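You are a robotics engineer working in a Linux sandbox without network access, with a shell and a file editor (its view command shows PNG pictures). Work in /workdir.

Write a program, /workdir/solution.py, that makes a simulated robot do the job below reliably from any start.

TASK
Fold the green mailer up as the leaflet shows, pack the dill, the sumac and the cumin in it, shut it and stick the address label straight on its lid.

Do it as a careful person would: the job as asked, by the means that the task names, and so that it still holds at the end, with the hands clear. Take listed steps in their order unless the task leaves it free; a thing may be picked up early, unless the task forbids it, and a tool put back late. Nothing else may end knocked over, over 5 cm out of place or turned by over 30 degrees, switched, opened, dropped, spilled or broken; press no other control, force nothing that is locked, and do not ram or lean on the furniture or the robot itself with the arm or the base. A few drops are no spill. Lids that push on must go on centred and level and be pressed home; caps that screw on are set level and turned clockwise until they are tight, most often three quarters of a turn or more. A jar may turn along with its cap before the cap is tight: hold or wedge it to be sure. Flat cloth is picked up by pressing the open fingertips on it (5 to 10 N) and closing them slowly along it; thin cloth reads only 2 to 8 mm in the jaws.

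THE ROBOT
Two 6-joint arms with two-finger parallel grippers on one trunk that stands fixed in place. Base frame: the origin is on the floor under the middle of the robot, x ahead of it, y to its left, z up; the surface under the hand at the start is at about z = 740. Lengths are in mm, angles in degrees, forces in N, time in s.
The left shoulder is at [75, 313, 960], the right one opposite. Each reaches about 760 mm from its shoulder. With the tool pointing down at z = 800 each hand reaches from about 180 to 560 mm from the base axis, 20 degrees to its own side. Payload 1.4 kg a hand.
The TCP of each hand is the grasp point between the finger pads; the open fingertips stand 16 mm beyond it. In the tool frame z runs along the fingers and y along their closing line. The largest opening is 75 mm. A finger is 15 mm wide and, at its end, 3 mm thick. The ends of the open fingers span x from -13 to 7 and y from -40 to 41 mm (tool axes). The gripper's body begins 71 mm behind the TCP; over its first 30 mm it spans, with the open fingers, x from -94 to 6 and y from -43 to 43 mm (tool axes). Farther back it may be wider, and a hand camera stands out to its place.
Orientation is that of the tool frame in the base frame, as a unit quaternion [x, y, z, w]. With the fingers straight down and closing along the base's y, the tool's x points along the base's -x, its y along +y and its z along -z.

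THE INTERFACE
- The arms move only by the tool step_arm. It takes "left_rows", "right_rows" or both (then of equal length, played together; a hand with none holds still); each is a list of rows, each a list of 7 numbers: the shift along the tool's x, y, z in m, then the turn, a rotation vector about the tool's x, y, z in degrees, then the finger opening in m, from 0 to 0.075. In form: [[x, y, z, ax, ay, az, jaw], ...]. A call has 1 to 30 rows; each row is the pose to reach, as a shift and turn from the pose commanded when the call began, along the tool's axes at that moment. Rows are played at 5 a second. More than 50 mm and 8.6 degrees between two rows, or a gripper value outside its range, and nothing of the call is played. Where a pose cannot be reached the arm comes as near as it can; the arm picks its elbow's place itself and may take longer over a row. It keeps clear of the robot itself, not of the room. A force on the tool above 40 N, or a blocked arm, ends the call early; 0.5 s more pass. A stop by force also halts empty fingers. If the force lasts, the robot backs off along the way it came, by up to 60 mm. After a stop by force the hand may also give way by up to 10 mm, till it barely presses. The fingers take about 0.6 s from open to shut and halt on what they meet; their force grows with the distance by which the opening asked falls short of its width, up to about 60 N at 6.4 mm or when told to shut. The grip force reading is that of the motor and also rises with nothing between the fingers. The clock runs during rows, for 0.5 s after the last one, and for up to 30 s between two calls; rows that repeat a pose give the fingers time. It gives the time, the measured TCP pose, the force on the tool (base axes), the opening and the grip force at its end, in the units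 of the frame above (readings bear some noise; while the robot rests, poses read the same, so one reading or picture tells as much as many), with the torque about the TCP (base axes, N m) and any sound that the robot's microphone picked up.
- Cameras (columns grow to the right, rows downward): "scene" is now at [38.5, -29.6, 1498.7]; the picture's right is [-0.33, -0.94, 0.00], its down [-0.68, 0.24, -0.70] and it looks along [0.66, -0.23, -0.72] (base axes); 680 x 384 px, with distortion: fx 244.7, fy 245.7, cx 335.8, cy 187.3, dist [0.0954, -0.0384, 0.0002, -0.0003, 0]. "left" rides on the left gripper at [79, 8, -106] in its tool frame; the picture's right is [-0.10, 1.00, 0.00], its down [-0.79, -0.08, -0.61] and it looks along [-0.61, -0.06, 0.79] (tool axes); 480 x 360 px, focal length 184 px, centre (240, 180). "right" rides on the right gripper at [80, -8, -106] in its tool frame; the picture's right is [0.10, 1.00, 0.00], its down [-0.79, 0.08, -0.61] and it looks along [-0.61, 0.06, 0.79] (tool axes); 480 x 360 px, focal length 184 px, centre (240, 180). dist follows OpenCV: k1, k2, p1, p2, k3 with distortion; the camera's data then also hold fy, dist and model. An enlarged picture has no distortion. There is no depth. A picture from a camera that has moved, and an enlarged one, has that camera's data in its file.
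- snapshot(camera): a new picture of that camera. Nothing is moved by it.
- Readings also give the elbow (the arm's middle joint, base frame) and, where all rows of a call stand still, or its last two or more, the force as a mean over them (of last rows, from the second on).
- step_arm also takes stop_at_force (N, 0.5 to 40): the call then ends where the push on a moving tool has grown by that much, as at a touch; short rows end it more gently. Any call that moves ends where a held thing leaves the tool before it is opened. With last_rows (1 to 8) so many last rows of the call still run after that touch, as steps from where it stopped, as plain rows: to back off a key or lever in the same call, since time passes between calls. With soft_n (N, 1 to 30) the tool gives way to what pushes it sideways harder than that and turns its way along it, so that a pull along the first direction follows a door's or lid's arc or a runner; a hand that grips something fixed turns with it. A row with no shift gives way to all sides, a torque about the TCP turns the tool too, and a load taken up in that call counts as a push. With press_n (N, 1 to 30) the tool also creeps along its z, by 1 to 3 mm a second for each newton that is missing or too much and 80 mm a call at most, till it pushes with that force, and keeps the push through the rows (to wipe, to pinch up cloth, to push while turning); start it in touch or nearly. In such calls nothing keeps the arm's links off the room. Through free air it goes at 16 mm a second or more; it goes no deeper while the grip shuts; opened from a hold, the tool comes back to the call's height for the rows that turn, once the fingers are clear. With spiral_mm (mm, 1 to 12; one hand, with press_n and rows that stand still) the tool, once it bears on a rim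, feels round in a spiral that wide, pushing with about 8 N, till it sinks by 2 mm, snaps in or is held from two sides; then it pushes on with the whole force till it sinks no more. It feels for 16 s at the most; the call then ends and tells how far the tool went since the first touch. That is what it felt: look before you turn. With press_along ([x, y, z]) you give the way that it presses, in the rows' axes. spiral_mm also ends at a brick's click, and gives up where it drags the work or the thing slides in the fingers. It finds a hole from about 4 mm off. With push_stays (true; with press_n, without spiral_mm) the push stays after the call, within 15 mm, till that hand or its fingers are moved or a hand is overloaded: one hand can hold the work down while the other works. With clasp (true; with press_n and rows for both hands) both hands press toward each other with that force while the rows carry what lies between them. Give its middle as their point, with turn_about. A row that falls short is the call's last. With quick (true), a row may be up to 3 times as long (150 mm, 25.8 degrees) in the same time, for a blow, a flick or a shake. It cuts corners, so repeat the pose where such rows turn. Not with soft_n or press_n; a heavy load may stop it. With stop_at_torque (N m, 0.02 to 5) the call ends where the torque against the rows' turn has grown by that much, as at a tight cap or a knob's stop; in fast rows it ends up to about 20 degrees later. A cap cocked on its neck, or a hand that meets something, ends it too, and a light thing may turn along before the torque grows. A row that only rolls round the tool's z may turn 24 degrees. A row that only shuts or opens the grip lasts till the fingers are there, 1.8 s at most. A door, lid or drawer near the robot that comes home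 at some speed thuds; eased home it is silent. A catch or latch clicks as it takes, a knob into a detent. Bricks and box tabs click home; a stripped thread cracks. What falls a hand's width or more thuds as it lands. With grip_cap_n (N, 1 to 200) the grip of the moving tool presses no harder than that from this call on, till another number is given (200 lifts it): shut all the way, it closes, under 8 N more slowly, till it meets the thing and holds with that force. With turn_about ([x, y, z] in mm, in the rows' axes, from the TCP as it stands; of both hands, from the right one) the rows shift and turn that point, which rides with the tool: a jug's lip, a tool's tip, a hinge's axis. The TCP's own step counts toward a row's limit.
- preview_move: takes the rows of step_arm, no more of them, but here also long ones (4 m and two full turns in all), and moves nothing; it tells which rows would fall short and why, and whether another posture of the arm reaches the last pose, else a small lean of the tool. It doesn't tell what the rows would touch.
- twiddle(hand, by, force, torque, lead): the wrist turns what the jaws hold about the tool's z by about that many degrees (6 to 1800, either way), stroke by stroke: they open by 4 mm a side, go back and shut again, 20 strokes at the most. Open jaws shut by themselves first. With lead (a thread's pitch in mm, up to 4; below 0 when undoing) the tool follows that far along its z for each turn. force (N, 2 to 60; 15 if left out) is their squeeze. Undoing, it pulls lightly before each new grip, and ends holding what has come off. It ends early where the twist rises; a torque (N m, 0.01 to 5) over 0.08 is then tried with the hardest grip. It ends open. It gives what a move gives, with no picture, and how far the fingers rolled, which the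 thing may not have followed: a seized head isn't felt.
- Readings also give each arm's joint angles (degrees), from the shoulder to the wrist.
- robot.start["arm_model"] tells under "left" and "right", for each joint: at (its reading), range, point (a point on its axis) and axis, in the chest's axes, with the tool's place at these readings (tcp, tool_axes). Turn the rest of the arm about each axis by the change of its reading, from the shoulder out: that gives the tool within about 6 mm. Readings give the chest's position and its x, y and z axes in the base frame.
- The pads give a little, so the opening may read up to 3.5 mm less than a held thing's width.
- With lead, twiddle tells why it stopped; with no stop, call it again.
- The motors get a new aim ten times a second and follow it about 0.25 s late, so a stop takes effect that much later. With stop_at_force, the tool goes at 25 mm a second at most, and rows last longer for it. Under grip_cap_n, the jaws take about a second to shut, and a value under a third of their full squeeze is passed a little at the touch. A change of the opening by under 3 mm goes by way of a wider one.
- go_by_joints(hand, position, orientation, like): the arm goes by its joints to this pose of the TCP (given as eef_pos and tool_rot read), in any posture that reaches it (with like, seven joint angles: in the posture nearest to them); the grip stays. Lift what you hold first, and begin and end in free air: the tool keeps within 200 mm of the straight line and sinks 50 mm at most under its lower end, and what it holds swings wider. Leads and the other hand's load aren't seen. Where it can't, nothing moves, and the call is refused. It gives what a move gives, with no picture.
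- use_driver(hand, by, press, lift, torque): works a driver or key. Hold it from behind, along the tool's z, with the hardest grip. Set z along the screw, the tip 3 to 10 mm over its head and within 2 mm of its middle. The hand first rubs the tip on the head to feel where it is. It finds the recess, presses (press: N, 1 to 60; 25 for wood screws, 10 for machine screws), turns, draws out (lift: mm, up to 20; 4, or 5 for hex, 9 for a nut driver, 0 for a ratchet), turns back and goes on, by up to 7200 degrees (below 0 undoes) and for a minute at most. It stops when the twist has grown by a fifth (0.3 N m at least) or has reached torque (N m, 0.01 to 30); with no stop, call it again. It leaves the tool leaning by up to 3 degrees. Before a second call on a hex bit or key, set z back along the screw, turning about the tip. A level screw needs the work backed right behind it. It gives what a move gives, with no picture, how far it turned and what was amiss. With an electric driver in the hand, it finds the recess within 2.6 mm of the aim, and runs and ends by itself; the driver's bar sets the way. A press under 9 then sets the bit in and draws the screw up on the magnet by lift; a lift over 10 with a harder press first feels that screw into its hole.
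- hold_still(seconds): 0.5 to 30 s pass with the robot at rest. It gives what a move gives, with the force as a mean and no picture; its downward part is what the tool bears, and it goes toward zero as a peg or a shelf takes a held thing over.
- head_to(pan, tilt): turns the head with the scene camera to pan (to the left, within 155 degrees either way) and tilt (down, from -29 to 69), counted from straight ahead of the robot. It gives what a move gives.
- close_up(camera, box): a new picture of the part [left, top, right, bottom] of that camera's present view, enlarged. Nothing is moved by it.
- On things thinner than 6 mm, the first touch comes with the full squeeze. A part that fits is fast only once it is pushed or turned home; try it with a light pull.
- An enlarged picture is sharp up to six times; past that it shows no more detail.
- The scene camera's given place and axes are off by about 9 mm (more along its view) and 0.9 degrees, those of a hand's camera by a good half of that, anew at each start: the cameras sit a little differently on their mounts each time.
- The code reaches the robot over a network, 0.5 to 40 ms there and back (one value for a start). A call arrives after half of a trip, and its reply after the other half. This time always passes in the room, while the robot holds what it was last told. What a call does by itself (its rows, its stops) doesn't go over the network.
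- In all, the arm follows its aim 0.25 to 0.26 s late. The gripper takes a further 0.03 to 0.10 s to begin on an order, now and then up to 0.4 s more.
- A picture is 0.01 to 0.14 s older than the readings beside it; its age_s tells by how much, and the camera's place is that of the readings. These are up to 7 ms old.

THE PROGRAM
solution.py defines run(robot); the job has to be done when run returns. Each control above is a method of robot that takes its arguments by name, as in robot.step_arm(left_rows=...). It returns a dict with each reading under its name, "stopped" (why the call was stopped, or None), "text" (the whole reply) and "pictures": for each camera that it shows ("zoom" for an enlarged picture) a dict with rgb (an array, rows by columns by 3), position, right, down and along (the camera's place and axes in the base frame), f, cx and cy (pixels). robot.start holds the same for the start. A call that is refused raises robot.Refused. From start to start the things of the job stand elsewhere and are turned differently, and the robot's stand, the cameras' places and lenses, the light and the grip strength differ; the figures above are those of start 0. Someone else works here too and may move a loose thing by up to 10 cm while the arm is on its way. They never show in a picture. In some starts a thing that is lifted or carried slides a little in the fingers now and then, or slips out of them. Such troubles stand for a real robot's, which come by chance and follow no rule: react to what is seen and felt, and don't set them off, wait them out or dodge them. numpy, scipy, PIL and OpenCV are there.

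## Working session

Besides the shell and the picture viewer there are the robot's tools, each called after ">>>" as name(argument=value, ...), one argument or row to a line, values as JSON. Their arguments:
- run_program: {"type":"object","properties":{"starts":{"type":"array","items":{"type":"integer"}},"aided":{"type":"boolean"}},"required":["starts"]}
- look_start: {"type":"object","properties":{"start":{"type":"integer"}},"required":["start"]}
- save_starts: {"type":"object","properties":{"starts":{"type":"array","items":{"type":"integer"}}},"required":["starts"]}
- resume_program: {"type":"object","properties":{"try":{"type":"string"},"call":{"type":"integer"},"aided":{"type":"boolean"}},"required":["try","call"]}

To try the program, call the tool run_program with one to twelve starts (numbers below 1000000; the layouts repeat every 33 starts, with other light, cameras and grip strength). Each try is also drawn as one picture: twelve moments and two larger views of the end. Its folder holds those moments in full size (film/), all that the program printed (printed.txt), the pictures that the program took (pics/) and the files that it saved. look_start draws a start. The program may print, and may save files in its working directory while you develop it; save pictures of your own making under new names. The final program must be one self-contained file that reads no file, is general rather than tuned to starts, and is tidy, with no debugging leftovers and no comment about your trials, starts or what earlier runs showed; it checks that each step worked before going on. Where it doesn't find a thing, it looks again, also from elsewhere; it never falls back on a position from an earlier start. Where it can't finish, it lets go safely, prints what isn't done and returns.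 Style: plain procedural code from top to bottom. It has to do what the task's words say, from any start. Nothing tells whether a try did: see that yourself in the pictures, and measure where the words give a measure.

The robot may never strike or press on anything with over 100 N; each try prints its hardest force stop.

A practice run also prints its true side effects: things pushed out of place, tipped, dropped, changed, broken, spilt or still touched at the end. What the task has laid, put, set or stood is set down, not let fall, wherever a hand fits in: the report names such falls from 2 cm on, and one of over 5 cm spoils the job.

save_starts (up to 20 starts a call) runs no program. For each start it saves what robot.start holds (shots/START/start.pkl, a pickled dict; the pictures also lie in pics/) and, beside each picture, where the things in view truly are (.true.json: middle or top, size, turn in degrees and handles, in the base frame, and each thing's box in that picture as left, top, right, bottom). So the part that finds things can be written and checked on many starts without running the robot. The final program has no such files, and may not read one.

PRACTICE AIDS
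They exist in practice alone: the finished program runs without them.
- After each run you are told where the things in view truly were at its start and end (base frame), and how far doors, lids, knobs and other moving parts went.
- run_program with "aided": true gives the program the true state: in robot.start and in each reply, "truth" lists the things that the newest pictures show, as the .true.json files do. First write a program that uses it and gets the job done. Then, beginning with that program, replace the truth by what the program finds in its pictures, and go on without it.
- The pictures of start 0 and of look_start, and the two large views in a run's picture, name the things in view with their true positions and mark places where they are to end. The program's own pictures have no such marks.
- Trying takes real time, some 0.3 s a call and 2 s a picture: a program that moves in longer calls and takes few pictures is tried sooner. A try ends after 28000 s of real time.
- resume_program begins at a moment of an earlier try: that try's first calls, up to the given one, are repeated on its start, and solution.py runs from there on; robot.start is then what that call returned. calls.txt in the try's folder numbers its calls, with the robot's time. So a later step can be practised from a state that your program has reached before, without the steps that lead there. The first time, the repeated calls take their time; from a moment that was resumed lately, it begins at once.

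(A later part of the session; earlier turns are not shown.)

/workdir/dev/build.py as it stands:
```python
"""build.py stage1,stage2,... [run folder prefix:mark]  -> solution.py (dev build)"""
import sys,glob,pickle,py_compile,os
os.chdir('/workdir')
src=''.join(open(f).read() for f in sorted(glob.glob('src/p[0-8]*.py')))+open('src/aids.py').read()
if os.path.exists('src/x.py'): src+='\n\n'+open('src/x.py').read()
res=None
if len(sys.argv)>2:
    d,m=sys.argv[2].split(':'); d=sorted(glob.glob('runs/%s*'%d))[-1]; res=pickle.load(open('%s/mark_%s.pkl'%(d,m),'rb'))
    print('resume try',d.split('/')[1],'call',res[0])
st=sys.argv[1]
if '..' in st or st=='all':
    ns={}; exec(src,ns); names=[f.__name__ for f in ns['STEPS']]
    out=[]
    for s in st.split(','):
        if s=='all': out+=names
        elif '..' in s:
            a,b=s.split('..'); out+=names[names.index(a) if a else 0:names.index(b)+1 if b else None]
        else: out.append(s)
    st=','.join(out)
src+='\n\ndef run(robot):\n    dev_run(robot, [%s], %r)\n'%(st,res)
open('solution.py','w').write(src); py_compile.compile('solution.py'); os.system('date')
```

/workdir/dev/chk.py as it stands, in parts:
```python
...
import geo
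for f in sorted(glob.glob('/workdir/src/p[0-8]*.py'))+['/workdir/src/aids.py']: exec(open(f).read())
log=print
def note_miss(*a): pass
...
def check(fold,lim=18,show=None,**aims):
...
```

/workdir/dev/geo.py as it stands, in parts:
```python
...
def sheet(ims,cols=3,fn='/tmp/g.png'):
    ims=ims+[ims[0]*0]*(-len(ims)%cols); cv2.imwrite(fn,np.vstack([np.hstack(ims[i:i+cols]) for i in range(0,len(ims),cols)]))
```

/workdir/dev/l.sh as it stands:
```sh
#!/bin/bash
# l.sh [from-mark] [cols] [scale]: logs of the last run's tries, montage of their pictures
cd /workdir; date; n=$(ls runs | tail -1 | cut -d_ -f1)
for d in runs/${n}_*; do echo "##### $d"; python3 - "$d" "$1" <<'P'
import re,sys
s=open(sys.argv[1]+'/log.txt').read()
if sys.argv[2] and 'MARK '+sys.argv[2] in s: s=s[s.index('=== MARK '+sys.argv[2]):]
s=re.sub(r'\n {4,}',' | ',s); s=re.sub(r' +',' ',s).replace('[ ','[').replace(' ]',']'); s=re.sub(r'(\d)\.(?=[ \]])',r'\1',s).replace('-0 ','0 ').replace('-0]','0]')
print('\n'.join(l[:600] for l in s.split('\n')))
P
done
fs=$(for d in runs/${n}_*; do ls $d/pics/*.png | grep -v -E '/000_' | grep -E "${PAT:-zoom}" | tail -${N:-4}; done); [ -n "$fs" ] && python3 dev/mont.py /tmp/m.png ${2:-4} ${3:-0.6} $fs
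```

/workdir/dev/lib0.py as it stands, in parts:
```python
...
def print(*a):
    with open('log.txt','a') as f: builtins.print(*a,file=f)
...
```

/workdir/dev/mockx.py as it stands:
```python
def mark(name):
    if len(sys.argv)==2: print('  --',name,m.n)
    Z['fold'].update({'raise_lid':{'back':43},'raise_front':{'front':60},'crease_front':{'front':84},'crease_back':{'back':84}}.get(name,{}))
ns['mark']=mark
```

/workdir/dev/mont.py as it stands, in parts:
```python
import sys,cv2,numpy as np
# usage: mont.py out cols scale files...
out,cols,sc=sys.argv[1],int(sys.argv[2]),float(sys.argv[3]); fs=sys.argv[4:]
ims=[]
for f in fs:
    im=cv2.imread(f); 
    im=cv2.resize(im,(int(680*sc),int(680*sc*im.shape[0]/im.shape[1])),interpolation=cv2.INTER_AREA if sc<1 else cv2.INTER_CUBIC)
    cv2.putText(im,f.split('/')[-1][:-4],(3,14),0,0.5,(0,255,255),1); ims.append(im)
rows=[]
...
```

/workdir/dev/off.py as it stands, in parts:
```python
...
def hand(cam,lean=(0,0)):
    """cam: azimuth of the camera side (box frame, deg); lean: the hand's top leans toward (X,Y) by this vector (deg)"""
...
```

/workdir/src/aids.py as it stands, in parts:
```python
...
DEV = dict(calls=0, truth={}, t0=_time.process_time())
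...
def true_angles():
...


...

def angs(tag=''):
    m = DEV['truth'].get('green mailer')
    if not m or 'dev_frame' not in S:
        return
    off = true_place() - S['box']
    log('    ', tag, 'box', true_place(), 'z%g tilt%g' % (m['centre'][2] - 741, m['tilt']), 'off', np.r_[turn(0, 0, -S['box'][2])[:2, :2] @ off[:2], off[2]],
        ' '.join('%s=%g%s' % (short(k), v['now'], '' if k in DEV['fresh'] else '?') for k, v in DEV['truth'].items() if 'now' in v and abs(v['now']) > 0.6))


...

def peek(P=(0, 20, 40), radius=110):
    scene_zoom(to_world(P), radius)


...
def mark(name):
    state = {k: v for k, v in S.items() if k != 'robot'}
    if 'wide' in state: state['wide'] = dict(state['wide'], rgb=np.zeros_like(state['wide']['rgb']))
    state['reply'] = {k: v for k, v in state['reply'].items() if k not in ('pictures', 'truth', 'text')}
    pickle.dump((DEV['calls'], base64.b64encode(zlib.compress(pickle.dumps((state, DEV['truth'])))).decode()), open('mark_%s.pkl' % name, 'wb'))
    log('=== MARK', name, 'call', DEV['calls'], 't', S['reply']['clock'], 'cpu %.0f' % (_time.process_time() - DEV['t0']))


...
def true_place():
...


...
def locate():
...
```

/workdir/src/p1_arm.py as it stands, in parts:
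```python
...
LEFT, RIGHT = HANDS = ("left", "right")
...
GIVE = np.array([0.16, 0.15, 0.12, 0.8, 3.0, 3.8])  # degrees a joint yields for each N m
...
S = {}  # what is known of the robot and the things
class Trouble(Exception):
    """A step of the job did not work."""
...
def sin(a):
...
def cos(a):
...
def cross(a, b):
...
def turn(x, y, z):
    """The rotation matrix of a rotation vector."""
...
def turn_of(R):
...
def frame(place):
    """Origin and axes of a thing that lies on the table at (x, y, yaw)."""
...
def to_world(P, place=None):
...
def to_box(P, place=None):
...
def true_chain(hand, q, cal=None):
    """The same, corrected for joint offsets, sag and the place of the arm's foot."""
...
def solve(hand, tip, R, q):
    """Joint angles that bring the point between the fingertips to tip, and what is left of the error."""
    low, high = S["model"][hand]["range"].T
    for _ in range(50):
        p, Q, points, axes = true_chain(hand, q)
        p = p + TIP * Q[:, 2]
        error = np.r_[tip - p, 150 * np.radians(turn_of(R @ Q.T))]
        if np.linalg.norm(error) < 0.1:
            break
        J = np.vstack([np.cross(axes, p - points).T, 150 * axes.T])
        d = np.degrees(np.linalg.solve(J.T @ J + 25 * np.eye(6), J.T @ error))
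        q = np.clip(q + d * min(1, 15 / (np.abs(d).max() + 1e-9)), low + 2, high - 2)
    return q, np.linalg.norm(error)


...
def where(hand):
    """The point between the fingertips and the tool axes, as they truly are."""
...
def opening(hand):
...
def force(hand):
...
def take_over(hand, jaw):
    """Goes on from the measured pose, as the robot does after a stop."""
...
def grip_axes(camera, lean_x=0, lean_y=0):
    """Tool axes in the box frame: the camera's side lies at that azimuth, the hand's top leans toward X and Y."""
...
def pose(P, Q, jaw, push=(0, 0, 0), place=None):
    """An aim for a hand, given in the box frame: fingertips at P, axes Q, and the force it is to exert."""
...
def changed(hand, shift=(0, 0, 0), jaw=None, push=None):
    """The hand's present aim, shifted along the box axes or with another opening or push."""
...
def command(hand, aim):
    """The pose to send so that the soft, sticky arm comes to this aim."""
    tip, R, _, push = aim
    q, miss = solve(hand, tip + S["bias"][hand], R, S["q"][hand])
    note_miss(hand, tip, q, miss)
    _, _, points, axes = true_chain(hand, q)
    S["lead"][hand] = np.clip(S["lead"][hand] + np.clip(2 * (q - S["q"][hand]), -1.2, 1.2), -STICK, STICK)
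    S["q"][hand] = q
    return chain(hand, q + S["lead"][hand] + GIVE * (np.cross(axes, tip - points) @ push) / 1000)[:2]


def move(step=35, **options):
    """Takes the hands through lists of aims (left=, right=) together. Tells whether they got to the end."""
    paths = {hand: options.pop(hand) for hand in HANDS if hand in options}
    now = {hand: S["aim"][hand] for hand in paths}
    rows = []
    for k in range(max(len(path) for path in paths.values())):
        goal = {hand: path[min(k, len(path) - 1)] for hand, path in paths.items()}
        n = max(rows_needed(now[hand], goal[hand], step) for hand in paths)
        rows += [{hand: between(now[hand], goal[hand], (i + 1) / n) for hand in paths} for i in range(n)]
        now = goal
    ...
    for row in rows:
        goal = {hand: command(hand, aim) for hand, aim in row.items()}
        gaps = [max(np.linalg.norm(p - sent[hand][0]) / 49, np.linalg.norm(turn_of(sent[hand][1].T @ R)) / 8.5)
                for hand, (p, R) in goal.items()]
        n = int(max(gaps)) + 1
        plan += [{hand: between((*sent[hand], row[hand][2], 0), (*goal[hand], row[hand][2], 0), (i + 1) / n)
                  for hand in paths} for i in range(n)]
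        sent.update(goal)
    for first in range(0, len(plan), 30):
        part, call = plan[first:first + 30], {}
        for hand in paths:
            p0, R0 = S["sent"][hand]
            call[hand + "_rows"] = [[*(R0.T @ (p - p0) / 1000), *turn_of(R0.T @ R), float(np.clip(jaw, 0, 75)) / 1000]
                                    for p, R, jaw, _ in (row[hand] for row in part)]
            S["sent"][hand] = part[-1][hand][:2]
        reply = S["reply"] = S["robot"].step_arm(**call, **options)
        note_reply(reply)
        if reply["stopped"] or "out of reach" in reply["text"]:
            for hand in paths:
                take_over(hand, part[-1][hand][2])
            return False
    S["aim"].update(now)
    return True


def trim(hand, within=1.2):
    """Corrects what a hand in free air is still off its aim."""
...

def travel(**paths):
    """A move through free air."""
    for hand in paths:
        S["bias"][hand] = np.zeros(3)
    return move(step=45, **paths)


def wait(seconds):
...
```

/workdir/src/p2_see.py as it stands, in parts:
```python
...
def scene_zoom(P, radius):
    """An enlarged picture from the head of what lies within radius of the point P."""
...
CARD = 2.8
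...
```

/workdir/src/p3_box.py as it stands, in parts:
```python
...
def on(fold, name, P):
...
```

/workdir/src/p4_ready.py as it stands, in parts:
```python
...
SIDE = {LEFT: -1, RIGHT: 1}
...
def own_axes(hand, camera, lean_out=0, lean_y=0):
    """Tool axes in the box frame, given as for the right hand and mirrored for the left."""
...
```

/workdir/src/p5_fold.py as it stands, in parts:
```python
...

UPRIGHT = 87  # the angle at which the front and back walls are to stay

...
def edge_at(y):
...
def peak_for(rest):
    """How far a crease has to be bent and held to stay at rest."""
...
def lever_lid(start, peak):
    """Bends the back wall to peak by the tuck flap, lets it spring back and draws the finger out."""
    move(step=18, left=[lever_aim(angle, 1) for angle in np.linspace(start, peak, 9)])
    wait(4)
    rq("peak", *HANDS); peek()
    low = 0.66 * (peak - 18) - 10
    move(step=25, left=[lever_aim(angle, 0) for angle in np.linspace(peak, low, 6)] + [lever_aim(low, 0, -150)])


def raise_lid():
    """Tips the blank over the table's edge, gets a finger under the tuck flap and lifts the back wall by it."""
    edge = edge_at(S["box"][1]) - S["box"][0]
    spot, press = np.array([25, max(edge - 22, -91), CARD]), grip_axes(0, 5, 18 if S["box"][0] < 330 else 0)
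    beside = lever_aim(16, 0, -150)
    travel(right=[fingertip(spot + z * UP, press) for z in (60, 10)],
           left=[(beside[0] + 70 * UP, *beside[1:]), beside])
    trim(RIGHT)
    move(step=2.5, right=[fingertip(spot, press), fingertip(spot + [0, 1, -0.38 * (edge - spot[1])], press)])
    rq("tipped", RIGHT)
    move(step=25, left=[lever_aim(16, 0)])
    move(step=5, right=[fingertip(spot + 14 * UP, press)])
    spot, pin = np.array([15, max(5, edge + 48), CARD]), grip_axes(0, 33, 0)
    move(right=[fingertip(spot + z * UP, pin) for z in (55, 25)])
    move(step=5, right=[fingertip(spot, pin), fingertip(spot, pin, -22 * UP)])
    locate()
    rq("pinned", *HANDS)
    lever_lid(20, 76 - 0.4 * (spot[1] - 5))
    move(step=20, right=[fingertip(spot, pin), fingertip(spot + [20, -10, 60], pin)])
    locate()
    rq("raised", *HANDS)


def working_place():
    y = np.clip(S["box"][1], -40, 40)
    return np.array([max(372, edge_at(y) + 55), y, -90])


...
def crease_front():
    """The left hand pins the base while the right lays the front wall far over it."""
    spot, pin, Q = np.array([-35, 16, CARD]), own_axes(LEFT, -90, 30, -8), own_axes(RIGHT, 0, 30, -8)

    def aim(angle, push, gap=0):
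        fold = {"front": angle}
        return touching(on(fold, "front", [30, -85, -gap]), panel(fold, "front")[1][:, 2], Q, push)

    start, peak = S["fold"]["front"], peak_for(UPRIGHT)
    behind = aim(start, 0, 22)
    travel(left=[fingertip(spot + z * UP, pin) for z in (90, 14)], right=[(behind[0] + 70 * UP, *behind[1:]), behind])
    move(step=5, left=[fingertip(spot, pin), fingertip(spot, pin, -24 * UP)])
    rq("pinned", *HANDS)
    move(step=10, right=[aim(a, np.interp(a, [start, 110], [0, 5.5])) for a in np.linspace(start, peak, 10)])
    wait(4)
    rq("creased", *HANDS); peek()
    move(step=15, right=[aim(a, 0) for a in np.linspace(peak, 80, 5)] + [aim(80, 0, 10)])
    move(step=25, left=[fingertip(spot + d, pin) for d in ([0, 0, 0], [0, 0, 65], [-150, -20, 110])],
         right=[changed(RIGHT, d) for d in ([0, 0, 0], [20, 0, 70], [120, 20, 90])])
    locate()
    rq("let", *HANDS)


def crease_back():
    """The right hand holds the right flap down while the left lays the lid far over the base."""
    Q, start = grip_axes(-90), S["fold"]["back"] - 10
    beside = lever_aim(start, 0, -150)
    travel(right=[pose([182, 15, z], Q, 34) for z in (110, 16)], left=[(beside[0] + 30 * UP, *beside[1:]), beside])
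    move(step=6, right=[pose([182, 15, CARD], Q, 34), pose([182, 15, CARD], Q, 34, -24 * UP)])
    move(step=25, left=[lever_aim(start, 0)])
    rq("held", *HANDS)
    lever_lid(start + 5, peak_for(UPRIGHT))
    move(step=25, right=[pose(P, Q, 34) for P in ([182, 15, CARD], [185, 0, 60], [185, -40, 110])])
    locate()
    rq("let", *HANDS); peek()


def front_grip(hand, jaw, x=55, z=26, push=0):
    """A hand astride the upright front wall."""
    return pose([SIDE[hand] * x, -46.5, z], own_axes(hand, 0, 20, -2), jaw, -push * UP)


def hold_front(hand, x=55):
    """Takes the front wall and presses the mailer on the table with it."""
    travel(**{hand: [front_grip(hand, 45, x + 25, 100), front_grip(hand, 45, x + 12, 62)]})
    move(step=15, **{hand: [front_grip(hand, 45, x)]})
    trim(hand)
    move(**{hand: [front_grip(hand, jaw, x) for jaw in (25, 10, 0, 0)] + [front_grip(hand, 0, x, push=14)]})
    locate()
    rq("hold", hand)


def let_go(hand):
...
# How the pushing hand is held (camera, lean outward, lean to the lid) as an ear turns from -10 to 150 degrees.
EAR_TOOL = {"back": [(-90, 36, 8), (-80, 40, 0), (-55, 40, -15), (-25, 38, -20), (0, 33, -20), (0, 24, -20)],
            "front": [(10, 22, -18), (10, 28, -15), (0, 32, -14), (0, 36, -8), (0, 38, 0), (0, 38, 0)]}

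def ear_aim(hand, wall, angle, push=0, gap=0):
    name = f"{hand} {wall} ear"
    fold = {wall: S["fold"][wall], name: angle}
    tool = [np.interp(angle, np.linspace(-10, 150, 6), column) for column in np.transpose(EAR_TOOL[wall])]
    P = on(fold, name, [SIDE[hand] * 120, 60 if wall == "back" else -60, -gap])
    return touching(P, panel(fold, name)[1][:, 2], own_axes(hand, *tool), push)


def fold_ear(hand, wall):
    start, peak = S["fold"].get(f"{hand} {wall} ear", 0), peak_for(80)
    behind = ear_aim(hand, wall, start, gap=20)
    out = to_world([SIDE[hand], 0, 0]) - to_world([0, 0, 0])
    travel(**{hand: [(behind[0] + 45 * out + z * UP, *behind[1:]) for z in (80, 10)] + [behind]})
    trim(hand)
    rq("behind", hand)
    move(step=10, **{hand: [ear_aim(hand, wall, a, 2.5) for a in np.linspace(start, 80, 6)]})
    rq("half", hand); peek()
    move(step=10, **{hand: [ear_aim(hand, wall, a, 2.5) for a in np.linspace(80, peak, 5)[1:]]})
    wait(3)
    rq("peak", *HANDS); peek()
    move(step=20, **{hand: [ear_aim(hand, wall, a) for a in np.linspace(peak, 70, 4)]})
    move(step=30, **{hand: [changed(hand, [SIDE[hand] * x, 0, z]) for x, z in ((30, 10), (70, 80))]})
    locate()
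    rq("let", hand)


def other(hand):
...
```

View /tmp/m.png

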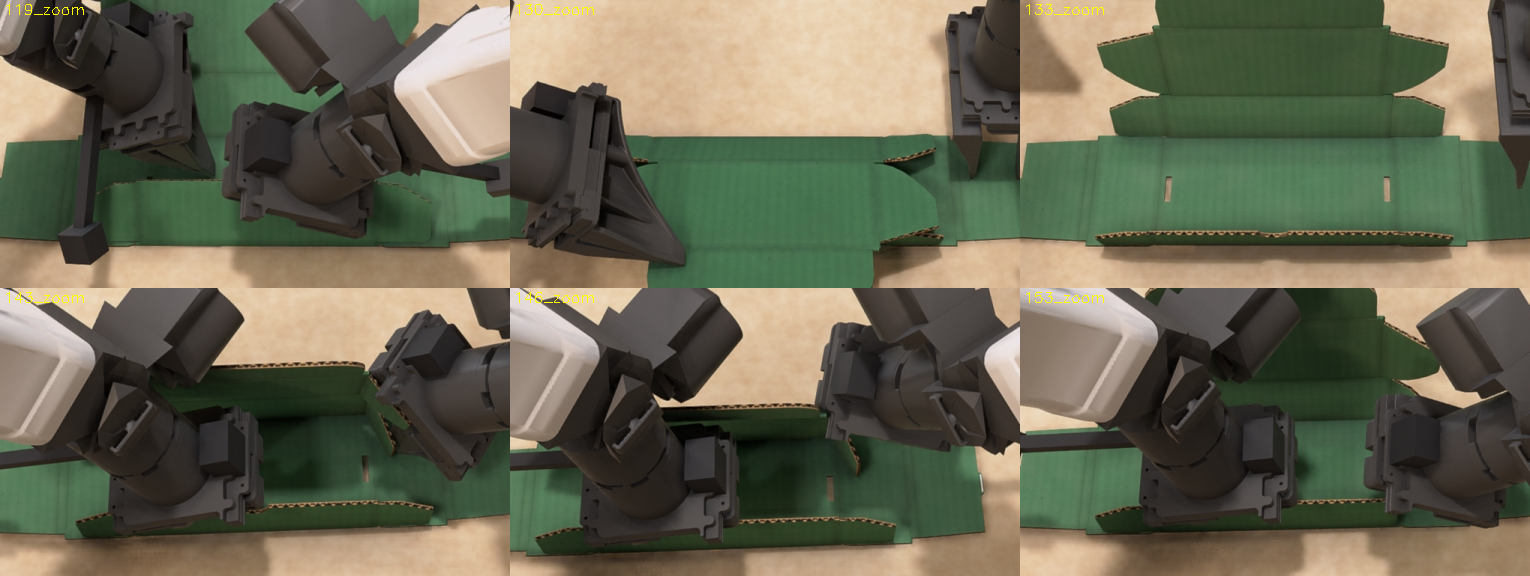

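```bash
cd /workdir && python3 - <<'E'
s=open('src/p1_arm.py').read()
s=s.replace('''    low, high = S["model"][hand]["range"].T
''','''    low, high = S["model"][hand]["range"].T + [[2], [-2]]
    low[2] = 15
''').replace("low + 2, high - 2)","low, high)")
s=s.replace('''    note_miss(hand, tip, q, miss)
''','''    note_miss(hand, tip, q, miss)
    if miss > 12:
        raise Trouble(f"a pose is out of the {hand} arm's reach")
''')
s=s.replace('''                take_over(hand, part[-1][hand][2])
            return False
    S["aim"].update(now)
    return True
''','''                take_over(hand, part[-1][hand][2])
            raise Trouble("a move was stopped")
    S["aim"].update(now)
''').replace(" together. Tells whether they got to the end."," together.")
s=s.replace('''def travel(**paths):''','''def press_on(hand, limit):
    """Adds to a loaded hand's push, up to limit, what it takes to bring it the rest of the way to its aim."""
    tip, R, jaw, push = S["aim"][hand]
    _, _, points, axes = true_chain(hand, S["q"][hand])
    J = np.cross(axes, tip - points)
    give = J.T @ (np.radians(GIVE)[:, None] * J) / 1000 + 0.8 * np.eye(3)
    push = push + np.linalg.solve(give, tip - where(hand)[0])
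    move(**{hand: [(tip, R, jaw, push * min(1, limit / np.linalg.norm(push)))]})


def travel(**paths):''')
open('src/p1_arm.py','w').write(s)

s=open('src/aids.py').read()
a=s.index("def angs"); b=s.index("def peek")
s=s[:a]+'''def fmt(v, d=0):
    return '[' + ' '.join('%g' % (round(float(x), d) + 0) for x in v) + ']'


def angs(tag=''):
    m = DEV['truth'].get('green mailer')
    if not m or 'dev_frame' not in S:
        return
    off = true_place() - S['box']; last = DEV.setdefault('last', {}); out = []
    for k, v in true_angles().items():
        if abs(v - last.get(k, 0)) > 1.4:
            last[k] = v; out.append('%s=%.0f' % (k, v))
    off = np.r_[turn(0, 0, -S['box'][2])[:2, :2] @ off[:2], off[2]]
    if np.abs(true_place() - last.get('box', 0)).max() > 2.5:
        last['box'] = true_place(); out.append('box' + fmt(true_place()))
    if np.abs(off).max() > 1.6: out.append('off' + fmt(off))
    if m['tilt'] > 1 or m['centre'][2] > 742.5: out.append('z%g tilt%g' % (m['centre'][2] - 741, m['tilt']))
    if out: log('    ', tag, *out)


def rq(tag, *hands):
    B = frame(S['box'])[1]; out = []
    for h in hands:
        tip, R = where(h); aim = S['aim'][h]; rot = B.T @ turn_of(R @ aim[1].T)
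        out += [h[0].upper() + fmt(to_box(tip)), 'e' + fmt(B.T @ (tip - aim[0])), 'F' + fmt(B.T @ force(h))]
        if np.abs(rot).max() > 2: out.append('r' + fmt(rot))
        if opening(h) > 0.5: out.append('op%.1f g%.0f' % (opening(h), S['reply'][h + '_grip_force']))
    log('#%d t%.0f' % (DEV['calls'], S['reply']['clock']), tag, *out)
    angs()


def see(*names):
    """Small zooms that make the truth of these panels fresh."""
    mid = {'front': (0, -72), 'back': (0, 72), 'lid': (0, 143), 'tuck': (0, 210), 'front ear': (108, -72), 'back ear': (108, 72), 'wing': (100, 145), 'outer': (120, 0), 'top': (149, 0), 'inner': (178, 0)}
    for n in names:
        x, y = mid[n.replace('left ', '').replace('right ', '')]
        scene_zoom(to_world(on(S['fold'], n, [-x if 'left' in n else x, y, 0])), 65)
    locate(); angs()


'''+s[b:]
s=s.replace("log('=== MARK', name, 'call', DEV['calls'], 't', S['reply']['clock'], 'cpu %.0f' % (_time.process_time() - DEV['t0']))","log('=== MARK', name, DEV['calls'], 't%.0f' % S['reply']['clock'])")
s=s.replace("def peek(P=(0, 20, 40), radius=110):\n    scene_zoom(to_world(P), radius)","def peek(P=(0, 20, 40), radius=110):\n    scene_zoom(to_world(P), radius); angs()")
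open('src/aids.py','w').write(s)

s=open('src/p5_fold.py').read()
s=s.replace("np.array([15, max(5, edge + 48), CARD]), grip_axes(0, 33, 0)","np.array([55, max(5, edge + 48), CARD]), grip_axes(0, 33, 0)")
s=s.replace("lever_lid(20, 76 - 0.4 * (spot[1] - 5))","lever_lid(20, 80)")
s=s.replace("max(372, edge_at(y) + 55)","max(372, edge_at(y) + 50)")
s=s.replace('[30, -85, -gap]','[30, -87, -gap]').replace("np.interp(a, [start, 110], [0, 5.5])) for a in np.linspace(start, peak, 10)])","np.interp(a, [start, 110], [0, 7.5])) for a in np.linspace(start, peak, 10)])\n    rq('first', RIGHT)\n    press_on(RIGHT, 12)")
s=s.replace('''    move(step=25, right=[pose(P, Q, 34) for P in ([182, 15, CARD], [185, 0, 60], [185, -40, 110])])
    locate()
    rq("let", *HANDS); peek()''','''    see("back")
    tip, R = S["aim"][LEFT][:2]
    move(step=35, right=[pose(P, Q, 34) for P in ([182, 15, CARD], [185, 0, 60], [185, -50, 110])],
         left=[changed(LEFT, [-50, 0, 0]), changed(LEFT, [-50, -60, -10]), pose([-185, -50, 110], own_axes(LEFT, -60, 20, -10), 0)])
    locate()
    rq("let", *HANDS); see("back")''').replace('''    rq("peak", *HANDS); peek()
    low =''','''    rq("peak", *HANDS); peek(); scene_zoom(to_world([0, 50, 20]), 50); angs()
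    low =''')
a=s.index("EAR_TOOL = "); b=s.index("def ear_aim")
s=s[:a]+'''EAR_TOOL = {"back": [(-90, 38, 8), (-90, 42, -5), (-90, 44, -18), (-90, 46, -28), (-30, 40, -30), (0, 24, -24)],
            "front": [(10, 22, -18), (10, 28, -15), (0, 32, -14), (0, 36, -8), (0, 38, 0), (0, 38, 0)]}


'''+s[b:]
s=s.replace('''    P = on(fold, name, [SIDE[hand] * 120, 60 if wall == "back" else -60, -gap])''','''    P = on(fold, name, [SIDE[hand] * 121, 55 if wall == "back" else -58, -gap])''')
s=s.replace("peak_for(80)\n","140 if wall == \"back\" else 133\n")
s=s.replace("ear_aim(hand, wall, a, 2.5) for a in np.linspace(start, 80, 6)","ear_aim(hand, wall, a, 2.5) for a in np.linspace(start, 86, 6)").replace("np.linspace(80, peak, 5)[1:]","np.linspace(86, peak, 6)[1:]")
open('src/p5_fold.py','w').write(s)
E
cat > /tmp/c1.py <<'E'
exec(open('/workdir/dev/chk.py').read())
S['box']=np.array([372,20,-90.])
def chk(f,ign,lim=16,**aims):
    return ', '.join(x for x in check(f,lim=lim,**aims).split(', ') if not any(i in x for i in ign))
S['fold']={'front':87,'back':84,'lid':7}
for phi in (-10,10,30,50,70,86,95,105,118,130,140):
    f=dict(S['fold']); f['right back ear']=phi
    print(phi,chk(f,('tipp-rbe','tipm-rbe','Ltipp-fw','Ltipm-fw','-table','-row','-base','Lfin'),left=front_grip(LEFT,3),right=ear_aim(RIGHT,'back',phi)))
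E
python3 /tmp/c1.py
```

```text
-10 Rfinp-rbe 1, Rbody-rwg 15
10 Rfinp-rbe 3
30 Rfinp-rbe 7
50 Rfinp-rbe 11
70 Rfinp-rbe 14
86 Rfinp-rwg 15
95 Rfinp-rwg 6, Rfinp-rbe 14
105 Rfinm-rwg 2, Rfinp-rbe 11
118 Rfinm-rbe 10, Rbody-rwg 15, Rfinp-rfe 15
130 Rfinm-rbe 10, Rbody-rfe 12, Rbody-tuck 15, Rbody-lid 16, arms 31 bodyc bodyc
140 Rfinm-rbe 10, Rbody-rfe 12, arms 13 bodyc bodyc
```

```bash
cd /workdir && python3 - <<'E'
s=open('src/p5_fold.py').read()
s=s.replace("[(-90, 38, 8), (-90, 42, -5), (-90, 44, -18), (-90, 46, -28), (-30, 40, -30), (0, 24, -24)]","[(-90, 38, 8), (-90, 42, -5), (-90, 45, -24), (-45, 44, -30), (-8, 36, -26), (0, 28, -24)]")
s=s.replace("def front_grip(hand, jaw, x=55","def front_grip(hand, jaw, x=60").replace("def hold_front(hand, x=55","def hold_front(hand, x=60").replace("own_axes(hand, 0, 20, -2)","own_axes(hand, 0, 24, -2)")
open('src/p5_fold.py','w').write(s)
E
sed -i 's/(-10,10,30,50,70,86,95,105,118,130,140)/(40,54,62,70,78,86,95,105,118,130,140)/' /tmp/c1.py; python3 /tmp/c1.py; python3 dev/build.py all >/dev/null; python3 dev/mock2.py 27 9 | grep -v -e '--'; python3 dev/build.py crease_front.. 033_start27:raise_front
```

```text
40 Rfinp-rbe 9, Ltipm-lfe 14
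54 Rfinp-rbe 12, Ltipm-lfe 14
62 Rfinp-rbe 13, Rfinp-rwg 14, Ltipm-lfe 14
70 Rfinp-rwg 9, Rfinp-rbe 12, Ltipm-lfe 14
78 Rfinm-rwg 10, Rfinp-rbe 11, Ltipm-lfe 14
86 Rfinp-rbe 10, Rfinm-rwg 11, Ltipm-lfe 14
95 Rfinp-rbe 10, Rbody-rwg 14, Ltipm-lfe 14
105 Rfinm-rbe 10, Ltipm-lfe 14
118 Rfinm-rbe 10, Ltipm-lfe 14
130 Rfinm-rbe 10, Rbody-rfe 14, Ltipm-lfe 14, arms 36 bodyc bodyc
140 Rfinm-rbe 11, Rbody-rfe 11, Ltipm-lfe 14, arms 26 bodyc bodyc
START 27
call 64 left body 9 camc row 24
call 71 hands (5.3, 'Rcam', 'table') row 17
call 72 hands (8.8, 'Rcam', 'table') row 0
call 73 hands (8.5, 'Rcam', 'table') row 9
call 86 hands (5.0, 'Lcam', 'table') row 16
call 87 hands (8.1, 'Lcam', 'table') row 0
call 88 hands (8.6, 'Lcam', 'table') row 9
calls 96 clock 253
START 9
call 69 hands (5.0, 'Rcam', 'table') row 17
call 70 hands (8.1, 'Rcam', 'table') row 0
call 71 hands (8.5, 'Rcam', 'table') row 9
call 84 hands (5.4, 'Lcam', 'table') row 16
call 85 hands (9.0, 'Lcam', 'table') row 0
call 86 hands (8.5, 'Lcam', 'table') row 9
calls 94 clock 250
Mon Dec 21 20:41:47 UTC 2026
resume try 033_start27 call 91
```

```bash
cd /workdir && sed -i 's/(-90, 45, -24), (-45, 44, -30), (-8, 36, -26)/(-85, 42, -24), (-40, 37, -27), (-5, 33, -24)/' src/p5_fold.py && python3 /tmp/c1.py | cut -c1-70 | tr '\n' ';'; python3 dev/build.py all >/dev/null; python3 dev/mock2.py 27 19| grep -v -e '--'; python3 dev/build.py crease_front.. 033_start27:raise_front
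```

```text
40 Rfinp-rbe 9, Ltipm-lfe 14;54 Rfinp-rbe 11, Ltipm-lfe 14;62 Rfinp-rwg 4, Rfinp-rbe 10, Ltipm-lfe 14;70 Rfinp-rwg 2, Rfinp-rbe 8, Ltipm-lfe 14;78 Rfinm-rwg 1, Rfinp-rbe 8, Ltipm-lfe 14;86 Rfinp-rbe 7, Rfinm-rwg 9, Ltipm-lfe 14;95 Rfinp-rbe 8, Rbody-rwg 11, Ltipm-lfe 14;105 Rfinm-rbe 8, Rbody-tuck 13, Rbody-lid 14, Ltipm-lfe 14;118 Rfinm-rbe 9, Ltipm-lfe 14;130 Rfinm-rbe 10, Ltipm-lfe 14, Rbody-rfe 15, arms 32 bodyc bodyc;140 Rfinm-rbe 11, Rbody-rfe 12, Ltipm-lfe 14, arms 24 bodyc bodyc;START 27
call 64 left body 9 camc row 24
calls 96 clock 252
START 19
call 64 left body 10 camc row 24
calls 96 clock 253
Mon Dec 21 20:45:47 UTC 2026
resume try 033_start27 call 91
```

>>> resume_program(
  try="033_start27",
  call=91,
  aided=true,
)

```text
start 27: the program ran to its end; ended at 288 s after 69 calls; force stops 0; side effects: none; picture: runs/034_start27/film.png
truly, at the start (base frame, mm): green mailer middle [412.0, 40.0, 741.0], turned -95.0 degrees; dill middle [583.0, 469.0, 759.0], turned 109.0 degrees; green mailer inside top [416.0, 40.0, 743.0], turned -95.0 degrees; sumac middle [503.0, 441.0, 759.0], turned 109.0 degrees; cumin middle [422.0, 414.0, 759.0], turned 109.0 degrees; address label middle [474.0, -328.0, 815.0], turned -94.0 degrees; label feeder middle [521.0, -331.0, 777.0], turned -94.0 degrees; green mailer right inner wall middle [397.0, -138.0, 741.0], turned to 0.0 degrees (shut 90.0, open 0.0); green mailer right wall top middle [399.0, -109.0, 741.0], turned to -0.0 degrees (shut 90.0, open 0.0); white parcel board middle [503.0, 441.0, 744.0], turned 109.0 degrees; green mailer right outer wall middle [402.0, -79.0, 741.0], turned to -0.0 degrees (shut 90.0, open 0.0); green mailer right front ear middle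 [332.0, -63.0, 741.0], turned to -0.0 degrees (shut 90.0, open 0.0); green mailer right back ear middle [474.0, -75.0, 741.0], turned to 0.0 degrees (shut 90.0, open 0.0)
truly, at the end (base frame, mm): green mailer middle [376.0, 33.0, 741.0], turned -88.0 degrees; dill middle [583.0, 469.0, 759.0], turned 109.0 degrees; green mailer inside top [380.0, 33.0, 743.0], turned -88.0 degrees; cumin middle [422.0, 414.0, 759.0], turned 109.0 degrees; green mailer right front ear middle [347.0, -60.0, 770.0], turned to 84.4 degrees (shut 90.0, open 0.0); green mailer left inner wall middle [370.0, 212.0, 742.0], turned to -0.0 degrees (shut 90.0, open 0.0); green mailer left wall top middle [371.0, 183.0, 742.0], turned to 0.2 degrees (shut 90.0, open 0.0); green mailer left front ear middle [341.0, 125.0, 770.0], turned to 80.8 degrees (shut 90.0, open 0.0); green mailer right wall top middle [381.0, -117.0, 742.0], turned to -0.5 degrees (shut 90.0, open 0.0); green mailer left outer wall middle [372.0, 153.0, 742.0], turned to 0.1 degrees (shut 90.0, open 0.0); green mailer right outer wall middle [380.0, -87.0, 742.0], turned to 0.2 degrees (shut 90.0, open 0.0); green mailer right inner wall middle [382.0, -146.0, 742.0], turned to 0.5 degrees (shut 90.0, open 0.0); green mailer left lid wing middle [449.0, 136.0, 835.0], turned to 0.1 degrees (shut 90.0, open 0.0); green mailer right lid wing middle [455.0, -66.0, 835.0], turned to 0.1 degrees (shut 90.0, open 0.0); green mailer left back ear middle [410.0, 128.0, 772.0], turned to 77.5 degrees (shut 90.0, open 0.0); green mailer right back ear middle [431.0, -75.0, 766.0], turned to 13.8 degrees (shut 90.0, open 0.0)
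truly, parts that move: green mailer right inner wall turns from 90 (shut) to 0 (open) degrees: 0 at the start, 0 to 0.6 on the way, 0.5 at the end; green mailer right wall top turns from 90 (shut) to 0 (open) degrees: -0 at the start, -0.6 to 0.6 on the way, -0.5 at the end; green mailer right outer wall turns from 90 (shut) to 0 (open) degrees: -0 at the start, -0.1 to 0.3 on the way, 0.2 at the end; green mailer right front ear turns from 90 (shut) to 0 (open) degrees: -0 at the start, -4.1 to 149.3 on the way, 84.4 at the end; green mailer right back ear turns from 90 (shut) to 0 (open) degrees: 0 at the start, -5.1 to 13.8 on the way, 13.8 at the end; green mailer left inner wall turns from 90 (shut) to 0 (open) degrees: -0 at the start, -0 to -0 on the way, -0 at the end; green mailer left wall top turns from 90 (shut) to 0 (open) degrees: -0 at the start, -0 to 0.3 on the way, 0.2 at the end; green mailer left front ear turns from 90 (shut) to 0 (open) degrees: -0 at the start, -4.1 to 142.4 on the way, 80.8 at the end
```

```bash
cd /workdir && N=30 dev/l.sh
```

```text
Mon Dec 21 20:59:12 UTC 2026
##### runs/034_start27
#93 t156 pinned L[-35 15 1] e[0 -1 -4] F[-4 -3 20] R[28 -90 24] e[-2 0 1] F[1 -1 2] | bw=37 fw=61 box[366 29 -90] off[3 -1 0]
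#94 t159 first R[32 -28 22] e[2 -14 -4] F[2 -10 8] r[-4 0 0] | rfe=-3 lfe=-3 fw=136 off[3 -1 0]
#96 t165 creased L[-35 17 1] e[0 1 -4] F[-3 0 16] R[31 -22 25] e[1 -9 -1] F[2 -7 7] r[-3 0 0] | box[369 28 -88] off[4 2 2] | off[4 2 2]
#99 t171 let L[-189 -2 116] e[0 -2 1] F[0 -1 -3] R[146 -58 128] e[2 -3 -1] F[-1 3 -1] | rfe=-1 lfe=-1 fw=80
=== MARK crease_front 99 t171
#102 t179 held L[-51 191 51] e[1 -2 -1] F[0 5 -2] R[182 17 1] e[0 2 -2] F[0 2 24] op34.0 g0
#104 t190 peak L[-51 -87 75] e[1 2 0] F[0 1 4] R[182 17 1] e[0 2 -2] F[0 2 24] op34.0 g0 | rbe=-5 lid=21 tuck=2 | rbe=-1 lid=9
#109 t197 let L[-183 -50 111] e[3 0 1] F[0 2 0] R[186 -53 110] e[2 -3 0] F[-1 4 0] op34.0 g0
=== MARK crease_back 110 t197
#113 t203 hold L[-58 -49 25] e[1 2 -1] F[-3 -1 13] op2.5 g58 | bw=76 fw=88 box[374 29 -87]
#117 t208 behind R[119 76 4] e[-1 1 0] F[-1 6 -2]
#118 t212 half R[94 12 20] e[-4 -6 3] F[-1 3 -3] | rbe=14
#121 t218 peak L[-58 -49 25] e[1 2 -1] F[-1 -1 13] op2.5 g58 R[71 18 14] e[2 -6 -1] F[2 -2 2]
#124 t223 let R[177 19 96] e[2 -2 -1] F[-1 0 -2]
#128 t230 behind R[120 -72 13] e[0 1 1] F[-1 2 -2]
#129 t232 half R[105 -24 11] e[6 -8 -3] F[3 -3 1] | rfe=72 box[377 31 -85] off[-2 3 2] | off[-2 3 2]
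#132 t237 peak L[-58 -48 25] e[1 3 -1] F[-1 -2 13] op2.5 g58 R[76 -24 12] e[3 -5 -2] F[1 0 1] | rfe=148 off[-1 3 1] | off[-1 3 1]
#135 t240 let R[179 -26 93] e[2 0 -1] F[-1 0 -2] | rfe=84
=== MARK right_ears 137 t244
#140 t249 hold R[59 -48 23] e[-1 1 -3] F[3 -1 12] op1.9 g58 | bw=75 box[381 29 -87]
#141 t254 behind L[-120 76 3] e[1 1 0] F[-1 -2 2]
#142 t258 half L[-95 17 19] e[4 -2 2] F[0 2 -3] | lbe=90
#145 t263 peak L[-69 23 16] e[0 -2 0] F[-2 -2 2] R[59 -48 23] e[-1 2 -3] F[2 -1 12] op1.9 g58 | lbe=137 bw=68
#148 t268 let L[-176 21 96] e[-1 0 0] F[0 0 -3] | lbe=78
#151 t274 behind L[-120 -72 12] e[1 1 0] F[1 2 -2]
#152 t276 half L[-103 -23 12] e[-4 -7 -2] F[-1 -2 1] | lfe=80 box[384 29 -88] off[0 2 -1] | off[0 2 -1]
#155 t282 peak L[-76 -26 13] e[-3 -7 -2] F[-2 -1 1] R[58 -48 23] e[-1 2 -3] F[2 -1 13] op1.9 g58 | lfe=142 off[0 2 -1] | off[0 2 -1]
#158 t284 let L[-179 -22 95] e[-2 3 1] F[0 -1 -1] | lfe=81
=== MARK left_ears 160 t288
```

```bash
cd /workdir && ls runs/034_start27/pics | grep zoom.png | tr '\n' ' '; python3 dev/mont.py /tmp/m.png 3 0.7 $(ls runs/034_start27/pics/*zoom.png | sed -n '6,7p;10,11p') runs/034_start27/film/$(ls runs/034_start27/film | tail -1); ls runs/034_start27/film
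```

```text
122_zoom.png 132_zoom.png 133_zoom.png 135_zoom.png 138_zoom.png 148_zoom.png 151_zoom.png 160_zoom.png 164_zoom.png 175_zoom.png 179_zoom.png 186_zoom.png 190_zoom.png 00_0s.png
01_15s.png
02_37s.png
03_55s.png
04_75s.png
05_94s.png
06_124s.png
07_147s.png
08_176s.png
09_208s.png
10_247s.png
11_288s.png
```

View /tmp/m.png

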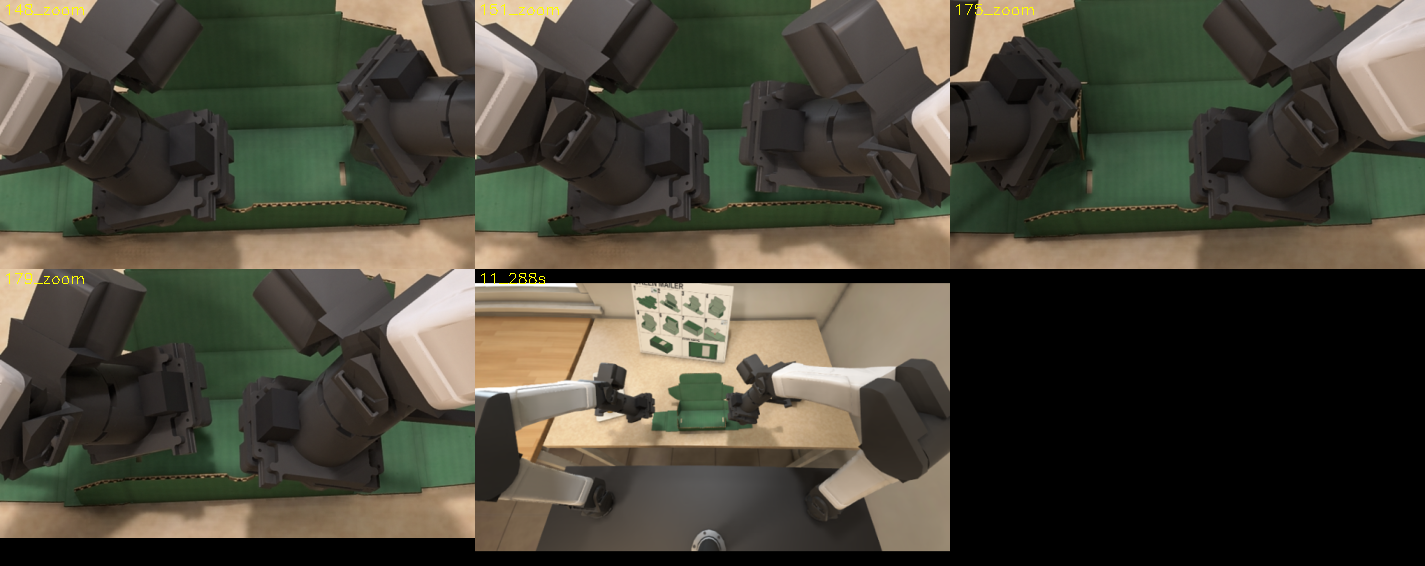

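```bash
cd /workdir && python3 - <<'E'
s=open('src/p1_arm.py').read()
s=s.replace('''    for first in range(0, len(plan), 30):''','''    for hand in paths:
        held = S["aim"][hand][2]
        for row in plan[:-1]:
            held = row[hand][2] if abs(row[hand][2] - held) > 3.1 else held
            row[hand] = (*row[hand][:2], held, 0)
    for first in range(0, len(plan), 30):''')
open('src/p1_arm.py','w').write(s)
s=open('src/p5_fold.py').read()
s=s.replace("UPRIGHT = 87  # the angle at which the front and back walls are to stay","STOP = 136  # the creases of the walls go no farther")
s=s.replace('S["fold"]["front"], peak_for(UPRIGHT)','S["fold"]["front"], STOP + 6').replace("lever_lid(start + 5, peak_for(UPRIGHT))","lever_lid(start + 5, STOP + 5)")
s=s.replace("\n    rq('first', RIGHT)\n    press_on(RIGHT, 12)","")
s=s.replace('[SIDE[hand] * 121, 55 if wall == "back" else -58, -gap]','[SIDE[hand] * 118, 62 if wall == "back" else -60, -gap]')
a=s.index("STEPS = ")
s=s[:a]+'''def side_aim(hand, P, lean, jaw, push=(0, 0)):
    """The hand at a side wall with the tip of its upper finger at P, which is given as (outward, up)."""
    Q = own_axes(hand, -90, lean, -np.interp(lean, [0, 45], [16, 6]))
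    across = Q[:, 1] * np.sign(Q[0, 1]) * SIDE[hand]
    return pose([SIDE[hand] * P[0], -8, P[1]] + across * jaw / 2, Q, jaw, [SIDE[hand] * push[0], 0, push[1]])


def flap_aim(hand, angle, load):
    """The upper finger under the straight side flap, which stands at angle."""
    P = np.array([93, 1.4]) + 96 * np.array([cos(angle), sin(angle)]) + 4 * np.array([sin(angle), -cos(angle)])
    P[1] = max(P[1], 6)
    return side_aim(hand, P, 50, np.interp(angle, [20, 75], [0, 56]), load * np.array([-sin(angle), cos(angle)]))


def roll_aim(hand, roll, load):
    """The upper finger on the inner wall, rolled over by that angle, and the lower one beside the outer wall."""
    fold = {"right outer": 90, "right top": min(roll, 90), "right inner": max(roll - 90, 0)}
    P = on(fold, "right inner", [189, 0, -np.interp(roll, [0, 40], [2, 0])])[::2]
    knots = [0, 30, 60, 90, 120, 150, 180]
    lean, jaw = (np.interp(roll, knots, v) for v in ([50, 50, 46, 37, 21, 6, 0], [56, 62, 67, 60, 46, 29, 9]))
    return side_aim(hand, P, lean, jaw, load * np.array([-max(cos(roll), 0), -sin(roll)]))


def fold_side(hand):
    holder = other(hand)
    hold_front(holder, 25)
    grip = front_grip(holder, 0, 25)
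    beside = side_aim(hand, (222, 7), 50, 0)
    travel(**{hand: [side_aim(hand, (215, 90), 40, 0), side_aim(hand, (222, 25), 50, 0), beside]})
    trim(hand)
    move(step=10, **{holder: [grip, pose([SIDE[holder] * 25, -46.5, 52], own_axes(holder, 0, 24, 3), 0)]})
    rq("lifted", *HANDS); peek((SIDE[hand] * 100, 0, 30), 130)
    move(step=10, **{hand: [flap_aim(hand, 0, 0)]})
    move(step=8, **{holder: [grip, front_grip(holder, 0, 25, push=16)]})
    rq("under", *HANDS); peek((SIDE[hand] * 100, 0, 30), 130)
    move(step=12, **{hand: [flap_aim(hand, a, 2) for a in np.linspace(10, 90, 9)]})
    rq("up", *HANDS); peek((SIDE[hand] * 80, 0, 40), 90)
    for a, b in ((0, 45), (45, 90), (90, 130), (130, 160), (160, 180)):
        move(step=6, **{hand: [roll_aim(hand, r, 4.5) for r in np.linspace(a, b, 5)]})
        rq("roll%d" % b, *HANDS); peek((SIDE[hand] * 80, 0, 40), 90)
        if b == 90 and true_angles()[hand[0] + "wt"] < 40:
            raise Trouble("no roll")
    wait(2)
    move(**{hand: [changed(hand, jaw=jaw) for jaw in (20, 30)]})
    move(step=25, **{hand: [changed(hand, d) for d in ([0, -12, 50], [SIDE[hand] * 90, -30, 80])]})
    rq("off", *HANDS); peek((SIDE[hand] * 80, 0, 40), 90)
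    let_go(holder)
    locate(); peek(); see("back", "front")


def left_side():
    fold_side(LEFT)


def right_side():
    fold_side(RIGHT)


STEPS = [wake_up, survey, calibrate_arms, square_blank, raise_lid, move_back, raise_front, crease_front, crease_back,
         right_ears, left_ears, left_side, right_side]
'''
open('src/p5_fold.py','w').write(s)
E
cat > /tmp/c1.py <<'E'
exec(open('/workdir/dev/chk.py').read())
S['box']=np.array([372,20,-90.])
def chk(f,ign,lim=16,show=None,**aims):
    return ', '.join(x for x in check(f,lim=lim,show=show,**aims).split(', ') if not any(i in x for i in ign))
S['fold']={'front':88,'back':76,'lid':9,'left front ear':88,'left back ear':88,'right front ear':80,'right back ear':80}
ims=[]
for a in (0,20,50,90):
    f=dict(S['fold']); f['left outer']=a+(10 if a<30 else 0)
    print(a,chk(f,('Rtipp-fw','Rtipm-fw','Rfin'),right=front_grip(RIGHT,3,25),left=flap_aim(LEFT,a,0),show=ims if a in(50,) else None))
for r in (0,30,60,90,120,150,180):
    f=dict(S['fold']); f.update({'left outer':90,'left top':min(r,90),'left inner':max(r-90,0)})
    print(r,chk(f,('Rtipp-fw','Rtipm-fw','Rfin'),right=front_grip(RIGHT,3,25),left=roll_aim(LEFT,r,0),show=ims if r in(90,150) else None))
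geo.sheet(ims)
E
python3 /tmp/c1.py; cat >> dev/mockx.py <<'E'
ns['see']=nop; ns['angs']=nop; ns['scene_zoom']=nop; ns['true_angles']=lambda:{'lwt':90,'rwt':90}
E
python3 dev/build.py all >/dev/null; python3 dev/mock2.py 27 | tail -12; python3 dev/build.py left_side 034_start27:left_ears
```

```text
0 Ltipm-liw -4, Ltipp-table 3, Lfinm-liw 6
20 Ltipm-liw 10, Lfinm-liw 12
50 Ltipm-liw -0, Lfinm-liw 13
90 Ltipm-liw 0
0 Ltipm-liw -0
30 Ltipm-liw -0
60 Ltipm-liw -0, Lfinm-lwg 6, Ltipp-low 8, Ltipp-lfe 10, Lfinm-lid 13, Ltipp-lbe 14
90 Lfinm-lwg -3, Ltipm-liw -1, Lfinm-lid 0, Ltipp-low 3, Ltipp-lfe 5, Lfinm-tuck 6, Ltipp-lbe 9, Ltipp-base 16, lroll-lwg 24
120 Lbody-lid -2, Lbody-tuck -1, Ltipm-liw -1, Lfinm-lwg -0, Ltipp-low 2, Ltipp-lfe 4, Ltipp-lbe 9, Lfinp-low 12, Lfinp-lfe 14, Ltipp-lwt 14, Lfinp-lwt 14, Lfinp-lbe 15, Lfinm-liw 15
150 Ltipm-liw -1, Ltipp-low 1, Ltipp-lfe 3, Lbody-lwg 3, Lbody-lid 4, Lfinp-low 4, Lfinp-lwt 6, Ltipp-lwt 6, Lfinp-lfe 6, Ltipp-lbe 6, Lbody-tuck 7, Lfinm-liw 10, Lfinp-lbe 10, lwrist-tuck 19, arms 18 wrist yawm
180 Lfinp-low -1, Ltipp-low -1, Lfinm-liw -0, Ltipm-liw -0, Lfinp-lwt 0, Ltipp-lfe 1, Lfinp-lfe 2, Ltipp-lwt 2, Ltipp-lbe 4, Lbody-lid 6, Lbody-lwg 6, Lfinm-lbe 6, Lbody-tuck 11, Ltipm-base 14, lwrist-tuck 18, arms 6 wrist yawm
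call 107 arms -19 wrist wrist row 4
call 108 arms -28 wrist wrist row 4
call 109 arms -28 wrist wrist row 0
call 110 arms -28 wrist wrist row 0
  -- left_side 112
call 123 arms 13 wrist wrist row 4
call 124 arms -23 wrist wrist row 4
call 125 arms -32 wrist wrist row 4
call 126 arms -32 wrist wrist row 0
call 127 arms -32 wrist wrist row 0
  -- right_side 129
calls 129 clock 321
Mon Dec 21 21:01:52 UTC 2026
resume try 034_start27 call 160
```

```bash
cd /workdir && python3 - <<'E'
s=open('src/p5_fold.py').read()
s=s.replace("-np.interp(lean, [0, 45], [16, 6]))","-np.interp(lean, [0, 37, 50], [24, 22, 10]))").replace("[SIDE[hand] * P[0], -8, P[1]]","[SIDE[hand] * P[0], -12, P[1]]")
s=s.replace("hold_front(holder, 25)","hold_front(holder)").replace("front_grip(holder, 0, 25","front_grip(holder, 0").replace("pose([SIDE[holder] * 25, -46.5, 52], own_axes(holder, 0, 24, 3), 0)","pose([SIDE[holder] * 60, -46.5, 54], own_axes(holder, 0, 28, 3), 0)").replace("own_axes(hand, 0, 24, -2)","own_axes(hand, 0, 28, -2)")
open('src/p5_fold.py','w').write(s)
E
sed -i 's/front_grip(RIGHT,3,25)/front_grip(RIGHT,3)/; s/(0,20,50,90)/(90,)/; s/(0,30,60,90,120/(60,90,120/' /tmp/c1.py; python3 /tmp/c1.py; python3 dev/build.py all >/dev/null; python3 dev/mock2.py 27 | tail -8; python3 dev/build.py left_side 034_start27:left_ears
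```

```text
90 Ltipm-liw 0, Rtipp-rfe 12
60 Ltipm-liw -1, Ltipp-low 8, Ltipp-lfe 10, Rtipp-rfe 12, Ltipp-lbe 14
90 Ltipm-liw -2, Ltipp-low 3, Ltipp-lfe 5, Ltipp-lbe 9, Rtipp-rfe 12, Ltipp-base 15
120 Ltipm-liw -2, Ltipp-low 2, Ltipp-lfe 4, Lfinp-low 11, Rtipp-rfe 12, Ltipp-lbe 12, Lfinm-liw 13, Ltipp-lwt 14, Lfinp-lfe 14, Lfinp-lwt 14
150 Ltipm-liw -1, Ltipp-low 1, Ltipp-lfe 3, Lfinp-low 4, Ltipp-lwt 5, Lfinp-lwt 6, Lfinp-lfe 6, Lfinm-liw 9, Rtipp-rfe 12, Ltipp-lbe 13, Lfinm-fw 15, Lfinp-lbe 16, Ltipp-base 16
180 Lfinp-low -1, Ltipp-low -1, Lfinm-liw -0, Ltipm-liw -0, Lfinp-lwt 0, Ltipp-lwt 0, Ltipp-lfe 1, Lfinp-lfe 2, Rtipp-rfe 12, Ltipm-lbe 12, Lfinm-fw 12, Ltipm-base 13, Lfinp-lbe 13, Ltipm-table 16
call 109 arms 14 wrist wrist row 0
call 110 arms 14 wrist wrist row 0
  -- left_side 112
call 125 arms 13 wrist wrist row 4
call 126 arms 13 wrist wrist row 0
call 127 arms 14 wrist wrist row 0
  -- right_side 129
calls 129 clock 321
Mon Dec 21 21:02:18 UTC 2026
resume try 034_start27 call 160
```

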